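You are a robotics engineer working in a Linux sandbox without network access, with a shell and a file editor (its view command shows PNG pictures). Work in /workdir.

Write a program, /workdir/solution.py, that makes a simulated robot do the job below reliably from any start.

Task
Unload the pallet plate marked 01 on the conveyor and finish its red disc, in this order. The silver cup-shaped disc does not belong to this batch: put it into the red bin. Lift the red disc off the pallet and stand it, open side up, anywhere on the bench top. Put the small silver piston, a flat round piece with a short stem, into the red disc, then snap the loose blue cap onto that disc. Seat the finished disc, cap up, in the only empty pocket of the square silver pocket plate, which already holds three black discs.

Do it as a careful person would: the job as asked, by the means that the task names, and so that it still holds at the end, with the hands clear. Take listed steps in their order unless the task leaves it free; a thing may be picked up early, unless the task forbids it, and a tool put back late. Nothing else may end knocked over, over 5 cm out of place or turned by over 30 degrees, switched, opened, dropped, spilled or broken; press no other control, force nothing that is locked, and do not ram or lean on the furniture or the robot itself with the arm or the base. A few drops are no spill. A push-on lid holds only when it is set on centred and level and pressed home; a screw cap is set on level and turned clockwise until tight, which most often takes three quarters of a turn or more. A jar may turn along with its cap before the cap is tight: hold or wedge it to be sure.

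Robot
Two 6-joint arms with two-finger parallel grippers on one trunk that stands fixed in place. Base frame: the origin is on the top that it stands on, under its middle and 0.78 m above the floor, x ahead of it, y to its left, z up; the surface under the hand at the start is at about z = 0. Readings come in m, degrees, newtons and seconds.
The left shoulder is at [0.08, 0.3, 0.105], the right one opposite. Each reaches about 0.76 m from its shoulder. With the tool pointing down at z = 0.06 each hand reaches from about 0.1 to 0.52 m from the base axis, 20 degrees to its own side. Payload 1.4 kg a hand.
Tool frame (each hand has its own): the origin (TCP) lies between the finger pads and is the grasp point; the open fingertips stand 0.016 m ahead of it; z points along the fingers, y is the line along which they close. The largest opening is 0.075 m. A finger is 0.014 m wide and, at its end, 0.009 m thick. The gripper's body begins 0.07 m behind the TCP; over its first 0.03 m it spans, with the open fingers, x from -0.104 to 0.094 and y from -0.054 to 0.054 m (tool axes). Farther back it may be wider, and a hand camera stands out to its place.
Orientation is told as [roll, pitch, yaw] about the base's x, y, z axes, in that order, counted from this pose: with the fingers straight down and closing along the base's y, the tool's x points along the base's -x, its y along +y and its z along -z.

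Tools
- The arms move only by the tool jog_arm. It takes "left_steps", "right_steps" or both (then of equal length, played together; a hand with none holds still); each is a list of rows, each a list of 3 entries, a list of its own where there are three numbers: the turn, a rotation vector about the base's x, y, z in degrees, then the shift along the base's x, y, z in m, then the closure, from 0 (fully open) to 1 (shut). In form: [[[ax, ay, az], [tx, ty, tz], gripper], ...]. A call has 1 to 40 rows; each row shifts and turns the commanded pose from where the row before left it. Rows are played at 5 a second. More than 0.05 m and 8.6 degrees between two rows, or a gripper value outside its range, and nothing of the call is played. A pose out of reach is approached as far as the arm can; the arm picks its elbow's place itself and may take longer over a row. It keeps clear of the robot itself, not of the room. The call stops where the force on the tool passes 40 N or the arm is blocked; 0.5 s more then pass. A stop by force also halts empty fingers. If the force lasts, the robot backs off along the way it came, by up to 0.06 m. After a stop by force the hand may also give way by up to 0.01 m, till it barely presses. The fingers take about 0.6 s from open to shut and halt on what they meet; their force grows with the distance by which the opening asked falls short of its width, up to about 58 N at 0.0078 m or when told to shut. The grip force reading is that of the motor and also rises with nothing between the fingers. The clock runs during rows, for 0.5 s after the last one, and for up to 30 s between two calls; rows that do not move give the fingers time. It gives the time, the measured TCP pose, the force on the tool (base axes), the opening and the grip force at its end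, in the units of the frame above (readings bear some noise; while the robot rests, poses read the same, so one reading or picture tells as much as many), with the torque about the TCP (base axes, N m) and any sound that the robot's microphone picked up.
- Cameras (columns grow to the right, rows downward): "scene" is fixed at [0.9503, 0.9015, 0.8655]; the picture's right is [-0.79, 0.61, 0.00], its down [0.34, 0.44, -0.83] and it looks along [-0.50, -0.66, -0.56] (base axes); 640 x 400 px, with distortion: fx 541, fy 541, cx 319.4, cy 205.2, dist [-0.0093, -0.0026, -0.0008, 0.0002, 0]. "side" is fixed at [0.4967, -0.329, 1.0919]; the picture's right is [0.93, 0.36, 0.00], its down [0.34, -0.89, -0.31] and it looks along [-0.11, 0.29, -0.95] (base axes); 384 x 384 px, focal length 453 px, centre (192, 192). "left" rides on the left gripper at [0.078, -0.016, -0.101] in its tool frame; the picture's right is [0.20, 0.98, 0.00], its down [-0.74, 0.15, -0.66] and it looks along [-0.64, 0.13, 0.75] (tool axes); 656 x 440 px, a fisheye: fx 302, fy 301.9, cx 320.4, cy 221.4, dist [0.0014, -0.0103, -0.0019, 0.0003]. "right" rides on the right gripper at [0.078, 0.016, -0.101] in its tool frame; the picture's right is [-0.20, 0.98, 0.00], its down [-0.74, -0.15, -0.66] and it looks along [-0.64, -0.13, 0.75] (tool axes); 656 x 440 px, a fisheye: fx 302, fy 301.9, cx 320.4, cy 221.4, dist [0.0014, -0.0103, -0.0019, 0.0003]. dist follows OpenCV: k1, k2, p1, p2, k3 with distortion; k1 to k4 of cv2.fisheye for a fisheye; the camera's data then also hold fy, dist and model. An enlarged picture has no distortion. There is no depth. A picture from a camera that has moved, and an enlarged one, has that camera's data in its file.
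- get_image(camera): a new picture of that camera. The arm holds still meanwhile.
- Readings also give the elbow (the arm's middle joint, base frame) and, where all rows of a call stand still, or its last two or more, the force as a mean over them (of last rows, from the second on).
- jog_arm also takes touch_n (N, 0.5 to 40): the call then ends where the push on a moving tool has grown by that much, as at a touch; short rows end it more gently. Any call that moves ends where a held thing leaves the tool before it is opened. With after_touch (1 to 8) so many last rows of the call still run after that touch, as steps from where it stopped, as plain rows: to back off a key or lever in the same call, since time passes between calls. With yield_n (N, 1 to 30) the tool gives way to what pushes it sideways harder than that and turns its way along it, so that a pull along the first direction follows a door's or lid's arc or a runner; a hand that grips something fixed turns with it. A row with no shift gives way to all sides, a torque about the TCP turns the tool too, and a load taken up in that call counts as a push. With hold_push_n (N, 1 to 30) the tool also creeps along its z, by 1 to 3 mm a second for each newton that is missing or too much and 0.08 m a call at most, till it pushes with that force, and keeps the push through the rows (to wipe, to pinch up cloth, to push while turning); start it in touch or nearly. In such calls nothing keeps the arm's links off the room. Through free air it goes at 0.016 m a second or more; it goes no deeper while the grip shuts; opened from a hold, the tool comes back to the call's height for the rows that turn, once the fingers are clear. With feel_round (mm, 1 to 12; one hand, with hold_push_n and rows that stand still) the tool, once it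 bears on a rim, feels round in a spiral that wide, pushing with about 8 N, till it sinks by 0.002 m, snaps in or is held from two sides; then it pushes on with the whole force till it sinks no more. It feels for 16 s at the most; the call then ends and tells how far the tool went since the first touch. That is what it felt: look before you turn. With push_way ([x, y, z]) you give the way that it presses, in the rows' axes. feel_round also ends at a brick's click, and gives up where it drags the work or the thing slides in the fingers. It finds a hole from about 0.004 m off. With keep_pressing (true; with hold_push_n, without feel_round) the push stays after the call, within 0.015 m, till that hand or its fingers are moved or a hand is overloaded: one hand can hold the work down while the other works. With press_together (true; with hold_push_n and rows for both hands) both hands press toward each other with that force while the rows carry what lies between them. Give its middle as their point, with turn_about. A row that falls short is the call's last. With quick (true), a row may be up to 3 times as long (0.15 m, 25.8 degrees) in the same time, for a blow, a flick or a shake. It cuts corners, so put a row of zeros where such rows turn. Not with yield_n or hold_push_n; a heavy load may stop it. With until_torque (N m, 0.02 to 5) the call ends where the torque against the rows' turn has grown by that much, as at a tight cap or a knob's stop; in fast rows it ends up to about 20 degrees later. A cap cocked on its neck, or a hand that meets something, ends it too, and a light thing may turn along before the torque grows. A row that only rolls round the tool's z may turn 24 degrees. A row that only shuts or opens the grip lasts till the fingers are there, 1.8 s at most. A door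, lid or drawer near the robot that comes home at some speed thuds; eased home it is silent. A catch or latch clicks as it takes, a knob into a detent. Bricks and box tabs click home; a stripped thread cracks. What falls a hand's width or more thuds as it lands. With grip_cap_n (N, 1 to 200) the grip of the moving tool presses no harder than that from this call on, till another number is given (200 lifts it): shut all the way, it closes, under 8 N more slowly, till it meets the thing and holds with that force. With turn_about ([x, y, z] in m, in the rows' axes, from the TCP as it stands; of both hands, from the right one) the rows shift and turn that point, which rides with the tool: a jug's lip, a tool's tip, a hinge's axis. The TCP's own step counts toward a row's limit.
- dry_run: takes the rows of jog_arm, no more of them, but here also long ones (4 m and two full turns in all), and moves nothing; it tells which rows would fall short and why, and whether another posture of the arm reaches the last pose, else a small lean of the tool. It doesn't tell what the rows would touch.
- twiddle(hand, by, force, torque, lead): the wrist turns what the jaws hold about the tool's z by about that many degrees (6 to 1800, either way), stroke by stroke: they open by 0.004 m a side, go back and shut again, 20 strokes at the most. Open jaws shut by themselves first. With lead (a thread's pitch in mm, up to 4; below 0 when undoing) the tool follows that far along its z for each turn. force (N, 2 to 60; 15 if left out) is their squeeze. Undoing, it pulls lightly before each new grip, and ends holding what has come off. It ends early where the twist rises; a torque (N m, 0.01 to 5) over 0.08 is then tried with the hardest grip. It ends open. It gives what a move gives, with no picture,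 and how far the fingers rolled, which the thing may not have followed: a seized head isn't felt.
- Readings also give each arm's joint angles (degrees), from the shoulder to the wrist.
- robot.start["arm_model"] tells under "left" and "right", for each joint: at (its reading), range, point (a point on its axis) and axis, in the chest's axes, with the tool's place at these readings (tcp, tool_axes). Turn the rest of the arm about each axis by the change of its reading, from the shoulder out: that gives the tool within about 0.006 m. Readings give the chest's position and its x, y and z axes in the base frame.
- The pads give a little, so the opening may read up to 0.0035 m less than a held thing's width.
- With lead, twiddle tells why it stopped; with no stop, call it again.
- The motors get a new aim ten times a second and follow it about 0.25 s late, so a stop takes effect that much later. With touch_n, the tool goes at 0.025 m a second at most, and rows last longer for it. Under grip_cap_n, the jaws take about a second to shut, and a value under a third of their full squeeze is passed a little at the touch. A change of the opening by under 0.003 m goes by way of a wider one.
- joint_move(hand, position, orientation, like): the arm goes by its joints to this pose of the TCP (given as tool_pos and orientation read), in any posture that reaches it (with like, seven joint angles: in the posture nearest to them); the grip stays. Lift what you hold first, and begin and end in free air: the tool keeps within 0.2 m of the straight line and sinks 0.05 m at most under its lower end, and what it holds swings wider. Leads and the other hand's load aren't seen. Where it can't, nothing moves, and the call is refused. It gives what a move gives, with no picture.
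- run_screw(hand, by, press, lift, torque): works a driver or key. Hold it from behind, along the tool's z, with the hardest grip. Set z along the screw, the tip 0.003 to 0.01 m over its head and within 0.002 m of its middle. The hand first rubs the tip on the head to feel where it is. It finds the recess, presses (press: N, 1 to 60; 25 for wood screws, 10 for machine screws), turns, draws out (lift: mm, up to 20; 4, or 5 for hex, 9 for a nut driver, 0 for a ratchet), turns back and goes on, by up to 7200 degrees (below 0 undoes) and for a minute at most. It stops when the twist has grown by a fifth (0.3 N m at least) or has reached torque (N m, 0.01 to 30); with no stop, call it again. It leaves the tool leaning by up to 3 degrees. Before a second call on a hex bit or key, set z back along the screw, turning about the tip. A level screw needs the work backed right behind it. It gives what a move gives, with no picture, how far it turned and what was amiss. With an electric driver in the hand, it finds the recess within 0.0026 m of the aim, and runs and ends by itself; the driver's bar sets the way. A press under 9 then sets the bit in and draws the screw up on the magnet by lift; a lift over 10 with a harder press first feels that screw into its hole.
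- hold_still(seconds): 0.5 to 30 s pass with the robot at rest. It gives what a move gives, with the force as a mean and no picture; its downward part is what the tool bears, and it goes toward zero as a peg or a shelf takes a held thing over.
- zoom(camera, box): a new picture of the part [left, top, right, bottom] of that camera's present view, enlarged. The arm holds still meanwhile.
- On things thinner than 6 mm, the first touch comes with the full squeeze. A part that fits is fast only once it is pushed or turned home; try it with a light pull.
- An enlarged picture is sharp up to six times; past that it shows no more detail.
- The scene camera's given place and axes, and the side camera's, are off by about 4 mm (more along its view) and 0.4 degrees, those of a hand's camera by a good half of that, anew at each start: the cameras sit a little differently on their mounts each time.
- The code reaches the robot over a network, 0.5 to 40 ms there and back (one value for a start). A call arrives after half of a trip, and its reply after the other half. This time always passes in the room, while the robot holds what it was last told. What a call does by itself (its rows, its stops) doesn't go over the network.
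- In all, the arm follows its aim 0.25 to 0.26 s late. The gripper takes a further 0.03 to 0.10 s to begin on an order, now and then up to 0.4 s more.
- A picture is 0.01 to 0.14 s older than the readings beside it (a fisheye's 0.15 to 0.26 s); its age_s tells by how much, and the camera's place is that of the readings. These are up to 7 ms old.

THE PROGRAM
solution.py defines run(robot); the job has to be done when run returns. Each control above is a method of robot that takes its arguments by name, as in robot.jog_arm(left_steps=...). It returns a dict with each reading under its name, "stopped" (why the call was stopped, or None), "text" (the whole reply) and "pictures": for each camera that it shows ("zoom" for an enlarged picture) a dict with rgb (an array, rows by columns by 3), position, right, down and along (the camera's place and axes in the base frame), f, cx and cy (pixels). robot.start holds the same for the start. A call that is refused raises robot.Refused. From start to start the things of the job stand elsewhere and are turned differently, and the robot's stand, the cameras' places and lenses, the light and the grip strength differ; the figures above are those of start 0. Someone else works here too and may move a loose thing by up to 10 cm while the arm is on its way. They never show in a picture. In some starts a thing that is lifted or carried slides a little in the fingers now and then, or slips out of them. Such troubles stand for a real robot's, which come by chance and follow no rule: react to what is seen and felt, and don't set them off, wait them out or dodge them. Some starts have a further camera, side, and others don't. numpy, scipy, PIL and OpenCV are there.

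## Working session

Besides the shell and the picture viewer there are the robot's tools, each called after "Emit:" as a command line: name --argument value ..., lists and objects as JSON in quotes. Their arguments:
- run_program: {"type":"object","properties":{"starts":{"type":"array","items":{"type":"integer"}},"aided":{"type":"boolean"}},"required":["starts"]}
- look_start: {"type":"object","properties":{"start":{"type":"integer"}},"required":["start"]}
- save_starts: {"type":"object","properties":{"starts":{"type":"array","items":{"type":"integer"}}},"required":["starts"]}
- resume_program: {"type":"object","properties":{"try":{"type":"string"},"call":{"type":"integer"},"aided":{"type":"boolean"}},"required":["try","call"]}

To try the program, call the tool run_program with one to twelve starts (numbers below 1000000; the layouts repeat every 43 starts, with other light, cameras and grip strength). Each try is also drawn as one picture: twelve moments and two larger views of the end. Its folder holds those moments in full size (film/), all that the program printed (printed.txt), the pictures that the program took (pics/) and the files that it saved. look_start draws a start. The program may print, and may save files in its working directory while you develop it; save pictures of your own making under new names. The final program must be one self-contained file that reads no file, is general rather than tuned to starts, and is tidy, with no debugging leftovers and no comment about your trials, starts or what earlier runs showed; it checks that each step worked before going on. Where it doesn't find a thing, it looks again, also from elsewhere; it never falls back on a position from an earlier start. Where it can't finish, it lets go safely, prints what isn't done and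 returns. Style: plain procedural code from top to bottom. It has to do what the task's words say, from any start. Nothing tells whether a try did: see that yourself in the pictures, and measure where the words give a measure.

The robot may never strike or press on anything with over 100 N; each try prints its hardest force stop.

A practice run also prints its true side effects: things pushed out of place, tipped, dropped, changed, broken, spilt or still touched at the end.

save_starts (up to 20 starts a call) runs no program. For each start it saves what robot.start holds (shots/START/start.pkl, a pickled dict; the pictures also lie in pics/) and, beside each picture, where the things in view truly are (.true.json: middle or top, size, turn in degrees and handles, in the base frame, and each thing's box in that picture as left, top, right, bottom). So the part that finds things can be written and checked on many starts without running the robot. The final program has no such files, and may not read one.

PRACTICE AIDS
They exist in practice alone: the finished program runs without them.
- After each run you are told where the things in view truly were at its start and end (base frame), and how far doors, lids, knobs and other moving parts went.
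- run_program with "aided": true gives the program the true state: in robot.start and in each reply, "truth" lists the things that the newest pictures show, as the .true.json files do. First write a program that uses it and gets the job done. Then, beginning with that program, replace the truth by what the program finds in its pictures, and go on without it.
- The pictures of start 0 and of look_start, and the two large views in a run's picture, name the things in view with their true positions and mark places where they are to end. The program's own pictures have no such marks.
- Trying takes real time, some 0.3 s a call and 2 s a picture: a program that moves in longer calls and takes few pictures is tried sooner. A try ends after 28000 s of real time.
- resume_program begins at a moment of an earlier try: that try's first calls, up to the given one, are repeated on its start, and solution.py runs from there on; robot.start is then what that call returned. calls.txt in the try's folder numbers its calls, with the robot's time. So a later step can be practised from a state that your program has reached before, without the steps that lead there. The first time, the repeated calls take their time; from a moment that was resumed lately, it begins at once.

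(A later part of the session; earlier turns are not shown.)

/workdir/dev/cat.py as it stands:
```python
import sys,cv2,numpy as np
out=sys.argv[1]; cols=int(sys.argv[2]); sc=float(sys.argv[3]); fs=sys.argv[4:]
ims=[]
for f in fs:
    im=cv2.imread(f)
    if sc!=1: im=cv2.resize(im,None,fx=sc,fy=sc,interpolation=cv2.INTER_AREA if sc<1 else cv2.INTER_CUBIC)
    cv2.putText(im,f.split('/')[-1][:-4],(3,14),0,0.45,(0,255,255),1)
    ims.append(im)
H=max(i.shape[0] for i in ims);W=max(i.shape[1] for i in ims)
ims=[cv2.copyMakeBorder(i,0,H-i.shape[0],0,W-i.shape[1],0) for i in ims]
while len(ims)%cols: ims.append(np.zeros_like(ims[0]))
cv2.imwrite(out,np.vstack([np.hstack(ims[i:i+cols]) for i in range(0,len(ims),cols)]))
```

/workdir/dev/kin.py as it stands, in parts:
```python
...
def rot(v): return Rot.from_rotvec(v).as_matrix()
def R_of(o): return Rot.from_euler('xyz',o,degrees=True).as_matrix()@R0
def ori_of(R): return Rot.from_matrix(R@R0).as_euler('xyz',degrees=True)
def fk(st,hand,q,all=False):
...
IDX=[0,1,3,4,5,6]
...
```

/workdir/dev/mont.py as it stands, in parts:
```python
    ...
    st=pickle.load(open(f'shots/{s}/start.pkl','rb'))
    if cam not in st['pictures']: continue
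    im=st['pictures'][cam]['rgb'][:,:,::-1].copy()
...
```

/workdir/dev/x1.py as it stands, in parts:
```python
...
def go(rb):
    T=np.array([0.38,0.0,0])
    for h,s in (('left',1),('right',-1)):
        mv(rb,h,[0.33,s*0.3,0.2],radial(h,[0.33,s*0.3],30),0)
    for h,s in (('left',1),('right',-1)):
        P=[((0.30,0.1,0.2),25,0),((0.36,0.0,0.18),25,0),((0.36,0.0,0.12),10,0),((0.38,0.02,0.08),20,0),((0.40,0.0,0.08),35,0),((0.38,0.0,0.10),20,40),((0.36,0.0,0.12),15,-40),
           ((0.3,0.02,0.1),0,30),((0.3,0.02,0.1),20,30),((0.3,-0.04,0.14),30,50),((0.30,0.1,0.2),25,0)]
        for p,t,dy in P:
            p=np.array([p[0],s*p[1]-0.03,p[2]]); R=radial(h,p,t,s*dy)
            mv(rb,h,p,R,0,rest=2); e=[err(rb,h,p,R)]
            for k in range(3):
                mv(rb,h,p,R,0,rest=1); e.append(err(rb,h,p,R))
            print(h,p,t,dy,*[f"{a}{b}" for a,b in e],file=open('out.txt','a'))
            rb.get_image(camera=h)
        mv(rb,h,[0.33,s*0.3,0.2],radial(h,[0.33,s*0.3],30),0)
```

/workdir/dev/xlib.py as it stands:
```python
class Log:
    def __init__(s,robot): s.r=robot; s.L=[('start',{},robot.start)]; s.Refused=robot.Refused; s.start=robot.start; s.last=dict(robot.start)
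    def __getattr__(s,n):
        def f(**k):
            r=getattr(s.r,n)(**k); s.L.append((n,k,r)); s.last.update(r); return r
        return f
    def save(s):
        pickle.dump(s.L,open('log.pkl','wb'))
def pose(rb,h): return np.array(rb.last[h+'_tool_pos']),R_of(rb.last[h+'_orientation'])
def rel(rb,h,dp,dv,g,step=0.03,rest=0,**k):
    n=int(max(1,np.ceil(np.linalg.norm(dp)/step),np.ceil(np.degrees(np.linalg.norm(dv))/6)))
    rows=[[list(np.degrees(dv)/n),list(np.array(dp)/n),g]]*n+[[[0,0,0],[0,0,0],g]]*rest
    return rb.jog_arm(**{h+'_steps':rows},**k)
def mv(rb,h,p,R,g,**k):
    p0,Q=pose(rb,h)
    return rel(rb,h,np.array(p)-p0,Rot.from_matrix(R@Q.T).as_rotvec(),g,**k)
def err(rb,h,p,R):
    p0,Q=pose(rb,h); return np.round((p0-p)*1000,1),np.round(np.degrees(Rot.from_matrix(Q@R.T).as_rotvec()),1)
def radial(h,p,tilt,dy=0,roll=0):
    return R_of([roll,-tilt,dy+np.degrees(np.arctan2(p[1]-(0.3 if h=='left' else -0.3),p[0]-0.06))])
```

Emit:
run_program --starts '[23,28]' --aided true

```text
start 23: the program ran to its end; ended at 115 s after 114 calls; force stops 0; side effects: none; picture: runs/005_start23/film.png
truly, at the start (base frame, m): disc middle [0.564, -0.015, 0.161], turned 0.0 degrees; rejects bin middle [0.334, -0.395, 0.025], turned -111.0 degrees; disc middle [0.564, 0.111, 0.161], turned 0.0 degrees; work bench top [0.225, 0.4, 0.0], turned 0.0 degrees; piston middle [0.377, 0.104, 0.008], turned -96.0 degrees; silver plate second pocket top [0.347, 0.026, 0.008], turned 0.0 degrees; conveyor stop button middle [0.432, 0.399, 0.06], slid to -0.0 (shut 0.0, open 0.004); emergency stop middle [0.49, 0.399, 0.081], slid to 0.0 (shut 0.0, open 0.008); conveyor start button middle [0.432, 0.438, 0.06], slid to -0.0 (shut 0.0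, open 0.004); belt speed dial middle [0.441, 0.485, 0.064], turned to 0.0 degrees (shut -45.0, open 45.0); parts scale middle [0.588, -0.35, 0.009], turned 0.0 degrees; cap middle [0.25, -0.167, 0.004], turned 0.0 degrees; destination switch middle [0.443, 0.553, 0.064], turned to -45.0 degrees (shut -45.0, open 45.0); disc middle [0.413, -0.04, 0.019], turned 0.0 degrees; main switch middle [0.496, 0.553, 0.064], turned to 90.0 degrees (shut 0.0, open 90.0); disc middle [0.347, -0.04, 0.019], turned 0.0 degrees
truly, at the end (base frame, m): disc middle [0.564, -0.015, 0.161], turned 0.0 degrees; rejects bin middle [0.334, -0.395, 0.025], turned -111.0 degrees; disc middle [0.564, 0.111, 0.161], turned 0.0 degrees; work bench top [0.225, 0.4, 0.0], turned 0.0 degrees; piston middle [0.377, 0.104, 0.008], turned -96.0 degrees; silver plate second pocket top [0.347, 0.026, 0.008], turned 0.0 degrees; conveyor stop button middle [0.432, 0.399, 0.06], slid to -0.0 (shut 0.0, open 0.004); conveyor start button middle [0.432, 0.438, 0.06], slid to -0.0 (shut 0.0, open 0.004); emergency stop middle [0.49, 0.399, 0.081], slid to 0.0 (shut 0.0, open 0.008); cap middle [0.25, -0.167, 0.004], turned 0.0 degrees; belt speed dial middle [0.441, 0.485, 0.064], turned to 0.0 degrees (shut -45.0, open 45.0); destination switch middle [0.443, 0.553, 0.064], turned to -45.0 degrees (shut -45.0, open 45.0); disc middle [0.347, -0.04, 0.019], turned 0.0 degrees; disc tray middle [0.265, 0.55, 0.008], turned 0.0 degrees; parts scale middle [0.588, -0.35, 0.009], turned 0.0 degrees; disc middle [0.413, -0.04, 0.019], turned 0.0 degrees
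truly, parts that move: conveyor stop button slides from 0 (shut) to 4 (open) mm: -0 at the start, -0 to -0 on the way, -0 at the end; emergency stop slides from 0 (shut) to 8 (open) mm: 0 at the start, 0 to 0 on the way, 0 at the end; conveyor start button slides from 0 (shut) to 4 (open) mm: -0 at the start, -0 to -0 on the way, -0 at the end; belt speed dial turns from -45 (shut) to 45 (open) degrees: 0 at the start, 0 to 0 on the way, 0 at the end; destination switch turns from -45 (shut) to 45 (open) degrees: -45 at the start, -45 to -45 on the way, -45 at the end; main switch turns from 0 (shut) to 90 (open) degrees: 90 at the start, 90 to 90 on the way, 90 at the end; parts scale tare button slides from 0 (shut) to 2 (open) mm: -0 at the start, -0 to -0 on the way, -0 at the end

start 28: the program ran to its end; ended at 116 s after 114 calls; force stops 0; side effects: none; picture: runs/005_start28/film.png
truly, at the start (base frame, m): disc middle [0.564, -0.015, 0.161], turned 0.0 degrees; rejects bin middle [0.405, -0.27, 0.025], turned 131.0 degrees; disc middle [0.564, 0.111, 0.161], turned 0.0 degrees; work bench top [0.225, 0.4, 0.0], turned 0.0 degrees; piston middle [0.318, 0.094, 0.008], turned 139.0 degrees; silver plate second pocket top [0.347, 0.021, 0.008], turned 0.0 degrees; conveyor stop button middle [0.432, 0.399, 0.06], slid to -0.0 (shut 0.0, open 0.004); emergency stop middle [0.49, 0.399, 0.081], slid to 0.0 (shut 0.0, open 0.008); conveyor start button middle [0.432, 0.438, 0.06], slid to -0.0 (shut 0.0, open 0.004); belt speed dial middle [0.441, 0.485, 0.064], turned to 0.0 degrees (shut -45.0, open 45.0); parts scale middle [0.588, -0.35, 0.009], turned 0.0 degrees; cap middle [0.25, -0.172, 0.004], turned 0.0 degrees;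 destination switch middle [0.443, 0.553, 0.064], turned to -45.0 degrees (shut -45.0, open 45.0); disc middle [0.413, -0.045, 0.019], turned 0.0 degrees; disc middle [0.347, -0.045, 0.019], turned 0.0 degrees; main switch middle [0.496, 0.553, 0.064], turned to 90.0 degrees (shut 0.0, open 90.0)
truly, at the end (base frame, m): disc middle [0.564, -0.015, 0.161], turned 0.0 degrees; rejects bin middle [0.405, -0.27, 0.025], turned 131.0 degrees; disc middle [0.564, 0.111, 0.161], turned 0.0 degrees; work bench top [0.225, 0.4, 0.0], turned 0.0 degrees; piston middle [0.318, 0.094, 0.008], turned 139.0 degrees; silver plate second pocket top [0.347, 0.021, 0.008], turned 0.0 degrees; conveyor stop button middle [0.432, 0.399, 0.06], slid to -0.0 (shut 0.0, open 0.004); conveyor start button middle [0.432, 0.438, 0.06], slid to -0.0 (shut 0.0, open 0.004); emergency stop middle [0.49, 0.399, 0.081], slid to 0.0 (shut 0.0, open 0.008); cap middle [0.25, -0.172, 0.004], turned 0.0 degrees; belt speed dial middle [0.441, 0.485, 0.064], turned to 0.0 degrees (shut -45.0, open 45.0); disc middle [0.347, -0.045, 0.019], turned 0.0 degrees; destination switch middle [0.443, 0.553, 0.064], turned to -45.0 degrees (shut -45.0, open 45.0); parts scale middle [0.588, -0.35, 0.009], turned 0.0 degrees; disc middle [0.413, -0.045, 0.019], turned 0.0 degrees; disc tray middle [0.265, 0.55, 0.008], turned 0.0 degrees
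truly, parts that move: conveyor stop button slides from 0 (shut) to 4 (open) mm: -0 at the start, -0 to -0 on the way, -0 at the end; emergency stop slides from 0 (shut) to 8 (open) mm: 0 at the start, 0 to 0 on the way, 0 at the end; conveyor start button slides from 0 (shut) to 4 (open) mm: -0 at the start, -0 to -0 on the way, -0 at the end; belt speed dial turns from -45 (shut) to 45 (open) degrees: 0 at the start, 0 to 0 on the way, 0 at the end; destination switch turns from -45 (shut) to 45 (open) degrees: -45 at the start, -45 to -45 on the way, -45 at the end; main switch turns from 0 (shut) to 90 (open) degrees: 90 at the start, 90 to 90 on the way, 90 at the end; parts scale tare button slides from 0 (shut) to 2 (open) mm: -0 at the start, -0 to -0 on the way, -0 at the end
```

```bash
cd /workdir; ls runs/005_start23; cat runs/005_start23/out.txt | tr -s ' ' | head -14; P=runs/005_start23/pics; python3 dev/cat.py tmp/a.png 3 0.7 $(ls $P/0[0-5]*_left.png | sed -n '2p;3p;5p;6p;8p;11p')
```

```text
calls.txt
film
film.png
log.pkl
out.txt
pics
printed.txt
solution.py
left [0.3 0.07 0.2 ] 25 0 [ 0.2 1.3 -0.3][-0.2 -0.8 0.1] [0.7 0.5 0.2][-0. -0. -0.1] [0.8 0.5 0.2][-0. -0. -0.1] [-1.6 -0.4 -1. ][ 0. 0.3 -0. ]
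left [ 0.36 -0.03 0.18] 25 0 [ 1. -0.7 1.9][-0.2 -0.1 0.3] [-0.1 1. -1.5][0.3 0.3 0.1] [-0.7 -0.8 -1.2][ 0.1 0.1 -0.1] [-0.1 -1. 0.2][-0.1 -0.1 -0.1]
left [ 0.36 -0.03 0.12] 10 0 [-0.5 0.2 1.5][-0.2 -0.2 -0.3] [ 0.7 -0.3 0.6][ 0. 0. -0.2] [-0.4 -0.1 -0.8][0.1 0.1 0. ] [ 0.1 0.1 -0.6][0.1 0.1 0.1]
left [ 0.38 -0.01 0.08] 20 0 [-0.2 1.2 -0.7][0.1 0.1 0.1] [-0.2 -0.6 0.5][-0.1 -0.1 -0. ] [0.3 0.2 0.4][-0.1 -0.1 0.1] [ 0. -0.5 0.3][-0.1 -0.1 -0. ]
left [ 0.4 -0.03 0.08] 35 0 [-1.9 1.6 -1. ][ 0.3 0.4 -0.1] [0.8 0. 0.4][-0.2 -0.2 0.1] [ 0.4 -0.5 0.4][-0.2 -0.2 -0.2] [ 1. -0.8 0.5][-0. -0. -0.2]
left [ 0.38 -0.03 0.1 ] 20 40 [ 0. -0.3 0.3][-0.2 0. -0.2] [1.3 0.2 1.4][-0.1 0.2 0. ] [-1.1 0.6 -2.3][0.5 0.2 0.1] [-0.3 0.5 -1. ][ 0.2 -0. 0. ]
left [ 0.36 -0.03 0.12] 15 -40 [0.6 0. 1.9][-0.2 -0. 0.3] [-0.2 0.5 -0.3][-0. 0.2 0.3] [ 0.1 -0.9 0.6][-0.1 -0. -0.1] [-0.9 0.8 -2.3][ 0.3 0.3 -0.2]
left [ 0.3 -0.01 0.1 ] 0 30 [0.7 0.1 0.1][-0.1 -0.1 -0.5] [ 0.7 -0.7 1.2][ 0.1 -0.4 -0. ] [-1.4 0.2 -1. ][0.1 0.1 0.1] [ 0.7 -0.3 1.4][-0.1 -0.1 0.2]
left [ 0.3 -0.01 0.1 ] 20 30 [-0.3 0.2 -0.4][ 0.2 0.2 -0. ] [-0.5 -0. -0.4][ 0.2 0.2 -0. ] [0.1 0.3 0. ][-0.2 0.1 -0. ] [ 0. 0.3 -0.1][-0.1 0. -0.1]
left [ 0.3 -0.07 0.14] 30 50 [ 0.3 -0.6 0.7][-0.4 -0.4 -0.1] [ 0.3 -0.4 0.3][-0. -0.2 0.1] [ 0.9 0.5 -0.1][ 0.2 -0. 0.2] [-0.4 -0.4 0.4][ 0.3 -0. 0.1]
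left [0.3 0.07 0.2 ] 25 0 [ 0.5 -0.3 -2.4][ 0.3 -0.2 0.1] [0.6 0. 0.1][-0.1 0.1 -0.2] [0.6 0. 0.1][-0.1 0.1 -0.2] [-0.7 -0.4 1.5][-0.1 -0.1 -0.2]
right [ 0.3 -0.13 0.2 ] 25 0 [ 2. -1. 1.2][ 0.2 -0.6 0. ] [-0.8 0.1 0.5][-0.3 0.1 0.2] [-1. 0.3 0.1][-0.3 0.1 0.3] [-0.8 -1.3 -1.4][ 0. 0.3 -0.1]
right [ 0.36 -0.03 0.18] 25 0 [ 0.8 2.4 -0.5][ 0.5 -0.3 -0.3] [ 1.1 -0.2 -0.7][ 0.3 -0. -0.1] [-0.1 -0.2 0.9][0.1 0.1 0.1] [-0.5 -0.1 0.6][-0.3 -0.1 0.1]
right [ 0.36 -0.03 0.12] 10 0 [-0.1 -2.5 -0.1][ 0.1 -0.1 -0.1] [0.1 0.3 0.1][-0.1 0.1 0.2] [0.1 0.4 0.1][-0.1 0.1 0.2] [0.1 0.4 0.1][-0.1 0.1 0.2]
```

View /workdir/tmp/a.png

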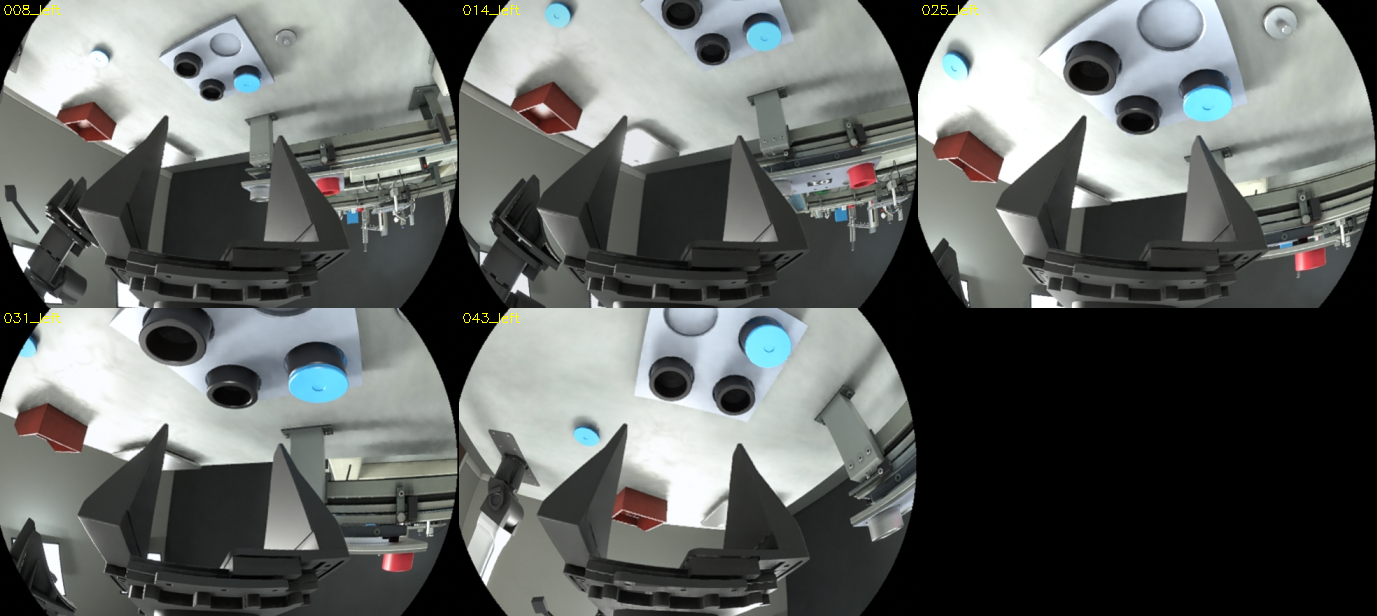

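```bash
cd /workdir; cat > dev/vis.py <<'E'
from scipy import ndimage as ndi
def cam_of(pic):
    R=Rot.from_matrix(np.array([pic['right'],pic['down'],pic['along']],float).T).as_matrix()
    return np.array(pic['position'],float),R
def proj(pic,X):
    """camera-frame points to pixels"""
    X=np.asarray(X,float); m=pic.get('model'); fy=pic.get('fy',pic['f'])
    if m=='fisheye':
        r=np.hypot(X[...,0],X[...,1])+1e-12; t=np.arctan2(r,X[...,2]); k=pic['dist']; t2=t*t
        s=t*(1+t2*(k[0]+t2*(k[1]+t2*(k[2]+t2*k[3]))))/r; x=X[...,0]*s; y=X[...,1]*s
    else:
        z=np.maximum(X[...,2],1e-3); x=X[...,0]/z; y=X[...,1]/z
        if m=='radial':
            k1,k2,p1,p2,k3=pic['dist']; r2=np.minimum(x*x+y*y,2); s=1+r2*(k1+r2*(k2+r2*k3))
            x,y=x*s+2*p1*x*y+p2*(r2+2*x*x),y*s+p1*(r2+2*y*y)+2*p2*x*y
    return np.stack([pic['f']*x+pic['cx'],fy*y+pic['cy']],-1)
def samp(im,uv):
    sh=uv.shape[:-1]; u=uv.reshape(-1,2).astype(np.float32)
    n=len(u); w=1024; pad=(-n)%w; u=np.vstack([u,np.zeros((pad,2),np.float32)]).reshape(-1,w,2)
    o=cv2.remap(im,u,None,cv2.INTER_LINEAR,borderMode=cv2.BORDER_REPLICATE)
    return o.reshape(-1,*im.shape[2:])[:n].reshape(*sh,*im.shape[2:])
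def circ(c,r,n=48):
    a=np.arange(n)*2*np.pi/n
    return np.array(c)+r*np.c_[np.cos(a),np.sin(a),0*a],np.c_[-np.sin(a),np.cos(a),0*a]
def seg(a,b,n=30):
    a=np.array(a,float);b=np.array(b,float); t=(np.arange(n)+.5)/n
    return a+t[:,None]*(b-a),np.tile((b-a)/np.linalg.norm(b-a),(n,1))
E
cat > dev/cal.py <<'E'
import sys; exec(open('dev/kin.py').read()); exec(open('dev/vis.py').read())
from scipy.optimize import least_squares
def model(truth):
    P=[];
    pk=[t for t in truth if 'second pocket' in t['name']][0]['top']; c=np.array([pk[0]+.033,pk[1]-.033,0.015])
    k=[c+[a*.066,b*.066,0] for a,b in((1,1),(1,-1),(-1,-1),(-1,1))]
    P+=[seg(k[i],k[(i+1)%4]) for i in range(4)]
    P.append(circ([pk[0],pk[1],.015],.022)); P.append(circ([pk[0]+.066,pk[1],.0345],.02))
    P.append(circ([pk[0]+.066,pk[1]-.066,.029],.015,24));P.append(circ([pk[0],pk[1]-.066,.0305],.015,24))
    for t in truth:
        if t['name']=='cap' and t['centre'][2]<.01: P.append(circ(t['centre'][:2]+[.008],.02))
        if t['name']=='piston': P.append(circ(t['centre'][:2]+[.004],.0145))
        if t['name']=='disc' and t['centre'][2]>.1: P.append(circ(t['centre'][:2]+[.1735],.02,24))
    return np.vstack([p[0] for p in P]),np.vstack([p[1] for p in P])
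def fitpose(pic,X,T,tcp,x0):
    im=cv2.GaussianBlur(pic['rgb'].astype(np.float32),(0,0),0.7); c0,Rc=cam_of(pic)
    def cf(x,X):
        Q=rot(x[:3]); return (X-(tcp+x[3:]+Q@(c0-tcp)))@(Q@Rc)
    def pn(x):
        u=proj(pic,cf(x,X)); d=proj(pic,cf(x,X+1e-4*T))-u; d/=np.linalg.norm(d,axis=1)[:,None]; n=np.c_[d[:,1],-d[:,0]]
        ok=(u[:,0]>5)&(u[:,0]<650)&(u[:,1]>5)&(u[:,1]<435)&(np.hypot(u[:,0]-pic['cx'],u[:,1]-pic['cy'])<315)
        return u,n,ok
    G=[]
    for s in (4,2):
        b=cv2.GaussianBlur(im,(0,0),s); G.append(np.dstack([cv2.Sobel(b,-1,1,0),cv2.Sobel(b,-1,0,1)]))
    def score(x,l):
        u,n,ok=pn(x); g=np.c_[samp(G[l][:,:,:3].copy(),u),samp(G[l][:,:,3:].copy(),u)] if 0 else np.c_[samp(GA[l],u),samp(GB[l],u)]
        a=np.linalg.norm(g[:,:3]*n[:,:1]+g[:,3:]*n[:,1:],axis=1); b=np.linalg.norm(g[:,:3]*n[:,1:]-g[:,3:]*n[:,:1],axis=1)
        return (np.sqrt(a+1)-np.sqrt(b+1))[ok].sum()
    GA=[g[:,:,:3].copy() for g in G];GB=[g[:,:,3:].copy() for g in G]
    rng=np.random.default_rng(0); sd=np.r_[[.05]*3,[.005]*3]
    pop=x0+rng.normal(size=(700,6))*sd
    for it in range(9):
        sc=np.array([score(x,int(it>4)) for x in pop]); el=pop[np.argsort(-sc)[:15]]; sd=sd*.65
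        pop=np.vstack([el,np.repeat(el,16,0)+rng.normal(size=(240,6))*sd*.7])
    x=el[0]
    for R in (4,3,2,2,1.5):
        u,n,ok=pn(x); s=np.arange(-R-.5,R+.51,.25); pr=samp(im,u[:,None]+s[None,:,None]*n[:,None])
        g=np.linalg.norm(pr[:,4:]-pr[:,:-4],axis=2); j=g.argmax(1); w=ok&(g.max(1)>4)&(j>0)&(j<g.shape[1]-1)
        e=u+s[2:-2][j][:,None]*n
        r=least_squares(lambda x:((proj(pic,cf(x,X[w]))-e[w])*n[w]).sum(1),x,loss='cauchy',f_scale=.4,x_scale=[1,1,1,.15,.15,.15]); x=r.x
    return x,(np.abs(r.fun)<.6).sum(),pn(x)[0]
if __name__=='__main__':
  for run in sys.argv[1:]:
    L=pickle.load(open(run+'/log.pkl','rb')); st=L[0][2]; X,T=model(st['truth']); last=dict(st); out=[]; x0={'left':np.zeros(6),'right':np.zeros(6)}
    for i,(n,k,r) in enumerate(L):
        last.update(r)
        if n=='get_image' and k['camera'] in x0:
            h=k['camera']; pic=r['pictures'][h]; tcp=np.array(last[h+'_tool_pos'])
            x,ni,u=fitpose(pic,X,T,tcp,x0[h]); Rt=R_of(last[h+'_orientation'])
            if ni>120: x0[h]=x
            print(h,i,ni,np.round(np.degrees(x[:3]),1),np.round(x[3:]*1e3,1),'tool',np.round(np.degrees(x[:3]@Rt),1),np.round(x[3:]@Rt*1e3,1))
            out.append((h,last[h+'_joint angles'],tcp,Rt,cam_of(pic),x,ni))
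            im=cv2.resize(pic['rgb'][:,:,::-1],None,fx=2,fy=2)
            for a in u: cv2.circle(im,tuple(np.round(a*2+.5).astype(int)),1,(0,255,0),-1)
            cv2.imwrite(f'tmp/cal{i}.png',im)
    pickle.dump((st,out),open(run+'/cal.pkl','wb'))
E
time python3 dev/cal.py runs/005_start28 runs/005_start23 | tr -s ' '
```

```text
left 7 271 [-0.2 -0.8 -1.4] [-1.3 -5.5 0.7] tool [ 0.2 -0.7 1.4] [-2.9 -4.9 0.6]
left 12 191 [-0.5 -0.7 -1.7] [-1.6 -4.8 -1.9] tool [ 0.5 -0.8 1.7] [-1.5 -4.4 2.7]
left 17 239 [-0.9 -0.4 -1.6] [-0.8 -5.1 -4. ] tool [ 0.5 -0.9 1.5] [-2.5 -4. 4.5]
left 22 207 [-0.2 -0.3 -1.7] [-1. -4.7 -2.6] tool [ 0.5 -0.4 1.6] [-1.5 -4.1 3.4]
left 27 144 [-0.1 -1.2 -1.7] [-1.1 -3.7 -0.7] tool [ 0.3 -0.9 1.8] [-1.1 -3.4 1.6]
left 32 164 [-0.6 1.1 -1.6] [ 0.1 -3.8 -2.1] tool [1.2 1. 1.3] [ 0.3 -3.8 2.2]
left 37 215 [-0.7 -0.8 -1.4] [-0.7 -5.7 -2.5] tool [-0.3 -0.8 1.6] [-4.8 -0.8 3.9]
left 42 177 [-1.5 -0.7 -1.5] [-1.4 -4.4 -4.5] tool [ 1.2 -1.2 1.5] [-0.3 -4.6 4.5]
left 47 208 [-0.6 -0.6 -1.3] [-1.8 -4.2 -2.7] tool [ 0.7 -0.8 1.1] [ 1. -4.6 2.5]
left 52 205 [-0.9 -0. -1.3] [-2.5 -2.9 -2.2] tool [ 1.4 -0.1 0.7] [ 3. -3.2 0.8]
left 57 264 [-0.2 -0.9 -1.6] [-2.2 -6.6 0.7] tool [ 0.3 -0.8 1.7] [-2.9 -6.3 0.7]
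right 63 235 [-4.1 1.1 -0.6] [ 1.3 -11.5 -4.2] tool [ 2.7 3.3 -0.6] [ 6.9 -10.1 1.5]
right 68 193 [-4.9 0.7 -0.4] [ 1.8 -9.3 -4.4] tool [ 3. 3.8 -1. ] [ 6.3 -8.1 1.9]
right 73 213 [-5. 0.6 0.1] [ 2.3 -10. -1. ] tool [ 3.2 3.8 -0.7] [ 5.1 -8.9 0.1]
right 78 179 [-4.7 1.3 -0.2] [ 1.2 -10.6 -3.5] tool [ 2.8 3.9 -0.8] [ 6.5 -9.1 1.3]
right 83 181 [-4.2 1.3 -1. ] [ 2.2 -11.3 -7.2] tool [ 2.6 3.6 -0.6] [ 8.5 -10.2 2.8]
right 88 165 [-4.1 1. -0.2] [ 2.4 -10.4 -3. ] tool [ 3.9 1. -1.2] [ -1.2 -10.4 3.7]
right 93 204 [-3.8 1. 0.3] [ 4.9 -14.2 -2.4] tool [-0.5 3.9 -0.1] [13.6 -6.8 -1.1]
right 98 194 [-4.9 -0.1 0.7] [ 2.3 -8.8 0.3] tool [ 4.7 1.3 -0.7] [ 0.2 -9.1 -0.3]
right 103 211 [-4.6 0.3 -0.1] [ 2.8 -10.6 -3.4] tool [ 4.1 1.6 -1.4] [ 1.3 -11. 3. ]
right 108 251 [-4. -0.3 0.1] [ 4.4 -11.8 -3.2] tool [ 3.4 -0.1 -2.1] [ -1.8 -12. 4.8]
right 113 243 [-4. 1.2 -0.5] [ 1.4 -12.2 -4. ] tool [ 2.6 3.3 -0.6] [ 7.1 -10.7 1.2]
left 7 250 [ 0.8 -1.2 1.9] [-0.4 -0.5 0.7] tool [-2.1 -0.3 -1.2] [-0.3 -0.7 -0.6]
left 12 177 [ 0.6 -1. 1.8] [-0.8 -0.3 -1.5] tool [-1.8 -0.3 -1.2] [ 0.9 -0.8 1.2]
left 17 272 [ 0.7 -1.6 1.4] [-1.9 -1.4 -2. ] tool [-1.9 -0.6 -1.1] [ 0.6 -2.4 1.9]
left 22 207 [ 0.5 -1.4 1.8] [-1.3 0.5 -1.9] tool [-1.9 -0.7 -1.2] [ 1.8 -0.6 1.3]
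left 27 138 [ 0.4 -0.8 1.8] [-2.2 0.2 -1.4] tool [-1.7 -0.3 -1. ] [ 2.2 -1.4 0.2]
left 32 149 [-0.1 0.6 1.5] [ 1.3 -0.1 -2.4] tool [-0.3 0.6 -1.4] [-0.4 0. 2.7]
left 37 215 [ 1.5 -1.2 1.8] [ 0.3 0.3 -2.1] tool [-1.6 1.5 -1.4] [0.8 0.3 2. ]
left 42 224 [ 0.4 -2.3 1.2] [-1. -0.7 -3.4] tool [-1.3 -1.9 -1.2] [ 0.7 -1. 3.4]
left 47 211 [-0. -1.9 1.6] [-1.4 0.1 -2.2] tool [-1.2 -1.8 -1.3] [ 2. -0.4 1.6]
left 52 204 [-0.7 -2. 1.7] [-1.3 -0.4 -0.9] tool [-0.4 -2. -1.7] [ 1.6 -0.5 0.1]
left 57 243 [ 0.8 -1.1 2. ] [-1.4 -1.4 0.5] tool [-2. -0.3 -1.3] [-0.2 -2. -0.4]
right 63 212 [-0.8 2.6 -0.6] [ 2.7 -7.4 -4.3] tool [-0.5 2.6 0.9] [ 3.6 -7.7 3. ]
right 68 194 [-1.5 2.2 -0.9] [ 4.5 -7.6 -7.2] tool [0.1 2.6 1. ] [ 4.7 -8.6 5.8]
right 73 205 [-1.8 1.4 -1.6] [ 3.7 -9. -4.4] tool [0.6 2.2 1.5] [ 4. -9.2 3.8]
right 78 160 [-1.8 1.5 -1.3] [ 3. -6.1 -6.4] tool [0.9 2.3 1. ] [ 3.5 -6.6 5.6]
right 83 156 [-1.3 2.3 -1. ] [ 4.1 -11. -7.6] tool [0.2 2.6 1.1] [ 7.4 -11.1 4.1]
right 88 175 [-1.8 1.8 -1.1] [ 1.5 -10.1 -5.8] tool [2. 1.8 0.4] [ 0.6 -10.1 6. ]
right 93 234 [-1.7 2.7 -1.3] [ 5.1 -8. -4.7] tool [-2. 2.1 1.9] [ 8.2 -6.2 2.7]
right 98 195 [-1.7 1.4 -1.5] [ 2.9 -8.6 -2.7] tool [1.3 1.8 1.5] [-0.4 -9.1 2.7]
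right 103 215 [-1.3 2.2 -1.2] [ 3.9 -11.1 -5.6] tool [1.1 2.5 0.9] [ 1.3 -11.8 5.5]
right 108 233 [-1.7 1.4 -0.9] [ 3.9 -11.9 -7.8] tool [1.9 1.5 0. ] [ 0.9 -12. 8.5]
right 113 209 [-0.9 2.4 -1. ] [ 1.6 -6.7 -3.6] tool [-0.2 2.5 1.2] [ 3.8 -6.4 2.1]
real	1m50.375s
user	1m45.497s
sys	0m1.419s
```

```bash
cd /workdir; cat > dev/cal2.py <<'E'
import sys; exec(open('dev/kin.py').read()); exec(open('dev/vis.py').read())
from scipy.optimize import least_squares
np.set_printoptions(suppress=True,linewidth=200)
for run in sys.argv[1:]:
    st,out=pickle.load(open(run+'/cal.pkl','rb'))
    for h in('left','right'):
        D=[o for o in out if o[0]==h]
        def res(z):
            r=[]
            for _,q,tcp,Rt,(c0,Rc),x,ni in D:
                Q=rot(x[:3]); ct=tcp+x[3:]+Q@(c0-tcp); Rtrue=Q@Rc
                q2=np.array(q); q2[IDX]+=z[:6]
                p1,R1=fk(st,h,q); p2,R2=fk(st,h,q2); dR=R2@R1.T
                Rm=dR@Rc@rot(np.radians(z[9:12])); cm=p2+dR@(c0-p1)+dR@Rt@z[6:9]*1e-3
                a=cm+Rm@[0,0,.17]; b=ct+Rtrue@[0,0,.17]
                r.append(np.r_[np.degrees(Rot.from_matrix(Rtrue@Rm.T).as_rotvec())/.3,(b-a)*1e3])
            return np.r_[np.ravel(r),z[6:9]/2,z[9:]/.2,z[:6]/3]
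        r=least_squares(res,np.zeros(12)); print(run,h,np.round(r.x,2))
        E=r.fun[:-12].reshape(-1,6)*[.3,.3,.3,1,1,1]; print(' rms',np.round(E.std(0),2))
        if 'v' in sys.argv[0]: pass
        if h=='left': print(np.round(np.c_[E,[d[1] for d in D]],1))
E
python3 dev/cal2.py runs/005_start28 runs/005_start23
```

```text
runs/005_start28 left [ 0.33 -0.19  0.73 -1.38 -0.56 -1.15  0.12 -0.91  0.46  0.05  0.08  0.1 ]
 rms [0.32 0.46 0.15 0.78 0.94 1.37]
[[  0.3  -0.1   0.2  -1.1  -0.6   2.5  43.9   1.4   0.   86.9  66.6  89.9  -0.1]
 [  0.   -0.2  -0.1  -0.9   0.4  -0.3  47.7  28.4   0.   57.4  69.6  90.   -0.1]
 [ -0.2  -0.1  -0.   -0.1   0.1  -1.6  47.8  44.4   0.   43.2  82.3  89.9   0.1]
 [  0.3   0.2  -0.1  -0.1   0.   -1.   44.   30.    0.   76.8  53.2  90.   -0.1]
 [  0.2  -0.4  -0.1   0.4   0.7   0.5  44.   23.2   0.   90.7  31.   89.9   0. ]
 [ -0.1   1.2  -0.1   0.9   1.2  -0.9  47.1  36.7   0.   61.4  67.  103.   39.5]
 [  0.2  -0.2   0.1   0.2  -0.4  -0.5  47.6  38.7   0.   53.   76.9  80.2 -39.4]
 [ -0.7  -0.5  -0.    0.1  -0.1  -1.5  49.3  37.1   0.   60.6  81.9  90.   27.1]
 [ -0.1  -0.4   0.3  -0.    0.3  -0.2  53.6  18.7   0.   88.   55.9 100.3  29.7]
 [ -0.6  -0.1   0.2  -0.4   1.9  -0.1  61.9  27.    0.   68.1  65.9 114.3  50.9]
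 [  0.2  -0.3  -0.   -2.1  -1.9   2.6  43.5   1.6   0.   86.4  66.9  89.6   0. ]]
runs/005_start28 right [-0.25  1.83 -1.7   3.03  2.81 -0.85 -0.1   0.4  -1.41  0.22  0.04  0.02]
 rms [0.42 0.33 0.13 0.74 1.34 1.55]
runs/005_start23 left [ 0.67 -0.2   0.78 -0.97  1.87  1.83  1.18  0.07 -0.8   0.09  0.08  0.05]
 rms [0.34 0.69 0.13 0.76 0.92 1.41]
[[  0.3  -0.3   0.1  -0.5  -0.8   2.7  43.9   1.7   0.   86.7  66.9  89.9   0.2]
 [  0.2  -0.1   0.   -0.1   0.4  -0.1  47.8  28.2   0.   57.3  69.4  90.    0. ]
 [ -0.2  -0.2  -0.1  -1.3  -0.7  -0.5  47.7  44.8   0.   42.5  82.8  90.    0.1]
 [ -0.1  -0.4   0.    0.1   0.6  -0.1  44.2  30.1   0.   76.4  53.4  90.1   0.1]
 [  0.2  -0.2  -0.1  -0.4   0.1   0.2  44.1  23.4   0.   90.7  30.9  89.9  -0.1]
 [ -0.5   2.   -0.1   1.5   1.6  -2.6  47.2  36.6   0.   61.5  66.8 103.2  39.6]
 [  0.5   0.1   0.3   0.5  -0.1  -1.   47.7  38.4   0.   53.8  76.6  80.3 -39.2]
 [ -0.5  -0.7  -0.   -0.2  -0.2  -0.8  49.3  37.3   0.   60.3  82.2  90.   27.2]
 [ -0.3  -0.5  -0.   -0.5   0.6  -0.2  53.3  18.7   0.   88.1  55.8 100.1  29.5]
 [ -0.3  -0.4   0.1  -0.4   1.7   0.   61.9  27.5   0.   67.8  66.6 114.3  51. ]
 [  0.3  -0.2   0.2  -1.4  -1.6   2.4  43.9   1.5   0.   86.5  66.8  89.9  -0.1]]
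runs/005_start23 right [-0.98  1.41 -0.76  1.89 -0.12  0.2  -1.5  -2.9  -0.07 -0.03  0.03  0.1 ]
 rms [0.28 0.4  0.24 0.64 1.4  1.02]
```

```bash
cd /workdir; cat >> dev/xlib.py <<'E'
OFF={'left':np.array([0.33,-0.19,0,0.73,-1.38,-0.56,-1.15]),'right':np.array([-0.25,1.83,0,-1.7,3.03,2.81,-0.85])}
def tpose(rb,h):
    q=np.array(rb.last[h+'_joint angles']); p1,R1=fk(rb.start,h,q); p2,R2=fk(rb.start,h,q+OFF[h]); p,R=pose(rb,h)
    return p+p2-p1,R2@R1.T@R
def tmv(rb,h,p,R,g,n=2,**k):
    for i in range(n):
        p0,Q=tpose(rb,h); dp=np.array(p)-p0; dv=Rot.from_matrix(R@Q.T).as_rotvec()
        if i and np.linalg.norm(dp)<.001: break
        r=rel(rb,h,dp,dv,g,**k)
    return r
def zoom_at(rb,cam,X,rad):
    pic=rb.start['pictures'][cam]; c,R=cam_of(pic); Xc=(np.array(X)-c)@R; u=proj(pic,Xc); w=rad*pic['f']/Xc[2]
    H,W=pic['rgb'].shape[:2]; a=W/H; b=np.array([u[0]-w*a,u[1]-w,u[0]+w*a,u[1]+w])
    b=np.clip(b,0,[W,H,W,H])
    return rb.zoom(camera=cam,box=[int(v) for v in b])
def say(*a): print(*a,file=open('out.txt','a'))
def brief(rb,h,r,tag):
    p,R=tpose(rb,h)
    say(len(rb.L)-1,tag,np.round(p*1e3,1),np.round(ori_of(R),1),'w',r[h+'_gripper_width'],r[h+'_finger_force'],'F',r[h+'_force'],r['stopped'],[l for l in r['text'].split('\n') if not l.startswith(('left_','right_','chest','time_s','left joints','right joints'))])
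def tru(rb,r,*names):
    say('   ',[(t['name'],t['centre'],t['tilt']) for t in r['truth'] if t['name'] in names and abs(t['centre'][2]-.019)>.0005 or t['name']=='pocket plate' and 'plate' in names])
def run(robot):
    rb=Log(robot)
    try: go(rb)
    finally: rb.save()
E
cat > dev/x2.py <<'E'
def go(rb):
    h='left'
    tmv(rb,h,[0.33,0.3,0.2],radial(h,[0.33,0.3],30),0)
    p=np.array([0.45,0.0,0.32])
    c,_=cam_of(rb.start['pictures']['side'])
    v=p-c; v/=np.linalg.norm(v)
    z=radial(h,p,90)[:,2]; z-=v*(z@v); z/=np.linalg.norm(z)
    Ra=np.c_[v,np.cross(z,v),z]; Rb=np.c_[np.cross(v,z),v,z]
    for R in (Ra,Rb):
        tmv(rb,h,p,R,0)
        for g in (0,0.5):
            r=rel(rb,h,np.zeros(3),np.zeros(3),g,rest=3); brief(rb,h,r,'')
            zoom_at(rb,'side',p-0.09*z,0.13)
            zoom_at(rb,'side',p-0.03*z,0.065)
    tmv(rb,h,[0.33,0.3,0.2],radial(h,[0.33,0.3],30),0)
    zoom_at(rb,'side',[.58,.05,.14],0.12)
    zoom_at(rb,'scene',[.58,.05,.1],0.12)
E
cat dev/kin.py dev/vis.py dev/xlib.py dev/x2.py > solution.py
```

```text
(no output)
```

Emit:
run_program --starts '[28]' --aided true

```text
start 28: the program ran to its end; ended at 19 s after 20 calls; force stops 0; side effects: none; picture: runs/006_start28/film.png
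truly, at the start (base frame, m): disc middle [0.564, -0.015, 0.161], turned 0.0 degrees; rejects bin middle [0.405, -0.27, 0.025], turned 131.0 degrees; disc middle [0.564, 0.111, 0.161], turned 0.0 degrees; work bench top [0.225, 0.4, 0.0], turned 0.0 degrees; piston middle [0.318, 0.094, 0.008], turned 139.0 degrees; silver plate second pocket top [0.347, 0.021, 0.008], turned 0.0 degrees; conveyor stop button middle [0.432, 0.399, 0.06], slid to -0.0 (shut 0.0, open 0.004); emergency stop middle [0.49, 0.399, 0.081], slid to 0.0 (shut 0.0, open 0.008); conveyor start button middle [0.432, 0.438, 0.06], slid to -0.0 (shut 0.0, open 0.004); belt speed dial middle [0.441, 0.485, 0.064], turned to 0.0 degrees (shut -45.0, open 45.0); parts scale middle [0.588, -0.35, 0.009], turned 0.0 degrees; cap middle [0.25, -0.172, 0.004], turned 0.0 degrees; destination switch middle [0.443, 0.553, 0.064], turned to -45.0 degrees (shut -45.0, open 45.0); disc middle [0.413, -0.045, 0.019], turned 0.0 degrees; disc middle [0.347, -0.045, 0.019], turned 0.0 degrees; main switch middle [0.496, 0.553, 0.064], turned to 90.0 degrees (shut 0.0, open 90.0)
truly, at the end (base frame, m): disc middle [0.564, -0.015, 0.161], turned 0.0 degrees; rejects bin middle [0.405, -0.27, 0.025], turned 131.0 degrees; disc middle [0.564, 0.111, 0.161], turned 0.0 degrees; work bench top [0.225, 0.4, 0.0], turned 0.0 degrees; piston middle [0.318, 0.094, 0.008], turned 139.0 degrees; silver plate second pocket top [0.347, 0.021, 0.008], turned 0.0 degrees; conveyor stop button middle [0.432, 0.399, 0.06], slid to -0.0 (shut 0.0, open 0.004); conveyor start button middle [0.432, 0.438, 0.06], slid to -0.0 (shut 0.0, open 0.004); emergency stop middle [0.49, 0.399, 0.081], slid to 0.0 (shut 0.0, open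 0.008); parts scale middle [0.588, -0.35, 0.009], turned 0.0 degrees; cap middle [0.25, -0.172, 0.004], turned 0.0 degrees; belt speed dial middle [0.441, 0.485, 0.064], turned to 0.0 degrees (shut -45.0, open 45.0); disc middle [0.413, -0.045, 0.019], turned 0.0 degrees; disc middle [0.347, -0.045, 0.019], turned 0.0 degrees; parts scale tare button middle [0.64, -0.412, 0.019], slid to -0.0 (shut 0.0, open 0.002); destination switch middle [0.443, 0.553, 0.064], turned to -45.0 degrees (shut -45.0, open 45.0)
truly, parts that move: conveyor stop button slides from 0 (shut) to 4 (open) mm: -0 at the start, -0 to -0 on the way, -0 at the end; emergency stop slides from 0 (shut) to 8 (open) mm: 0 at the start, 0 to 0 on the way, 0 at the end; conveyor start button slides from 0 (shut) to 4 (open) mm: -0 at the start, -0 to -0 on the way, -0 at the end; belt speed dial turns from -45 (shut) to 45 (open) degrees: 0 at the start, 0 to 0 on the way, 0 at the end; destination switch turns from -45 (shut) to 45 (open) degrees: -45 at the start, -45 to -45 on the way, -45 at the end; main switch turns from 0 (shut) to 90 (open) degrees: 90 at the start, 90 to 90 on the way, 90 at the end; parts scale tare button slides from 0 (shut) to 2 (open) mm: -0 at the start, -0 to -0 on the way, -0 at the end
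```

```bash
cd /workdir; cat runs/006_start28/out.txt; cat > dev/prof.py <<'E'
exec(open('dev/kin.py').read()); exec(open('dev/vis.py').read()); exec(open('dev/xlib.py').read())
L=pickle.load(open('runs/006_start28/log.pkl','rb'))
class B: pass
rb=B(); rb.start=L[0][2]; rb.last=dict(L[0][2]); Z=[]
for n,k,r in L:
    rb.last.update(r)
    if n=='zoom': Z.append((r['pictures']['zoom'],tpose(rb,'left')))
def view(i,ax,ext,sc,off=0):
    pic,(p,R)=Z[i]; c,Rc=cam_of(pic)
    a=np.arange(ext[0],ext[1],1/sc)*1e-3; b=np.arange(ext[2],ext[3],1/sc)*1e-3; A,Bz=np.meshgrid(a,b)
    X=p+A[...,None]*R[:,ax]+Bz[...,None]*R[:,2]+off*R[:,1-ax]
    im=samp(pic['rgb'],proj(pic,(X-c)@Rc))[:,:,::-1]; im=(255*(im/255.)**.6).astype(np.uint8)
    st=20 if sc<4 else 10
    for v in range(-300,300,st):
        x=int((v-ext[0])*sc); y=int((v-ext[2])*sc); o=im.copy()
        cv2.line(o,(x,0),(x,2000),(0,255,255),1); cv2.line(o,(0,y),(2000,y),(0,255,255),1); im=cv2.addWeighted(im,.75,o,.25,0)
        cv2.putText(im,str(v),(x,10),0,.35,(0,0,255)); cv2.putText(im,str(v),(0,y),0,.35,(0,0,255))
    return im
a=np.hstack([view(4,0,(-130,110,-210,30),2.5),view(0,1,(-120,120,-210,30),2.5,-.03)])
b=np.hstack([view(7,0,(-70,50,-80,30),5,0.02),view(3,1,(-60,60,-80,30),5)])
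cv2.imwrite('tmp/a.png',np.vstack([a,b]))
E
python3 dev/prof.py
```

```text
4  [449.4  -0.8 319.9] [  92.6  -71.9 -130.3] w 0.0749 0.0 F [-3.0, 1.4, -1.9] None []
7  [449.5  -1.9 321.2] [  93.2  -71.8 -131.2] w 0.038 0.1 F [-2.5, 1.2, -1.7] None []
11  [449.4   0.  319.5] [-90.5 -18.8  51.1] w 0.075 0.1 F [0.5, -0.1, 1.5] None []
14  [ 4.490e+02 -1.000e-01  3.196e+02] [-90.5 -18.6  50.8] w 0.0378 0.1 F [-2.0, 0.5, 0.1] None []
```

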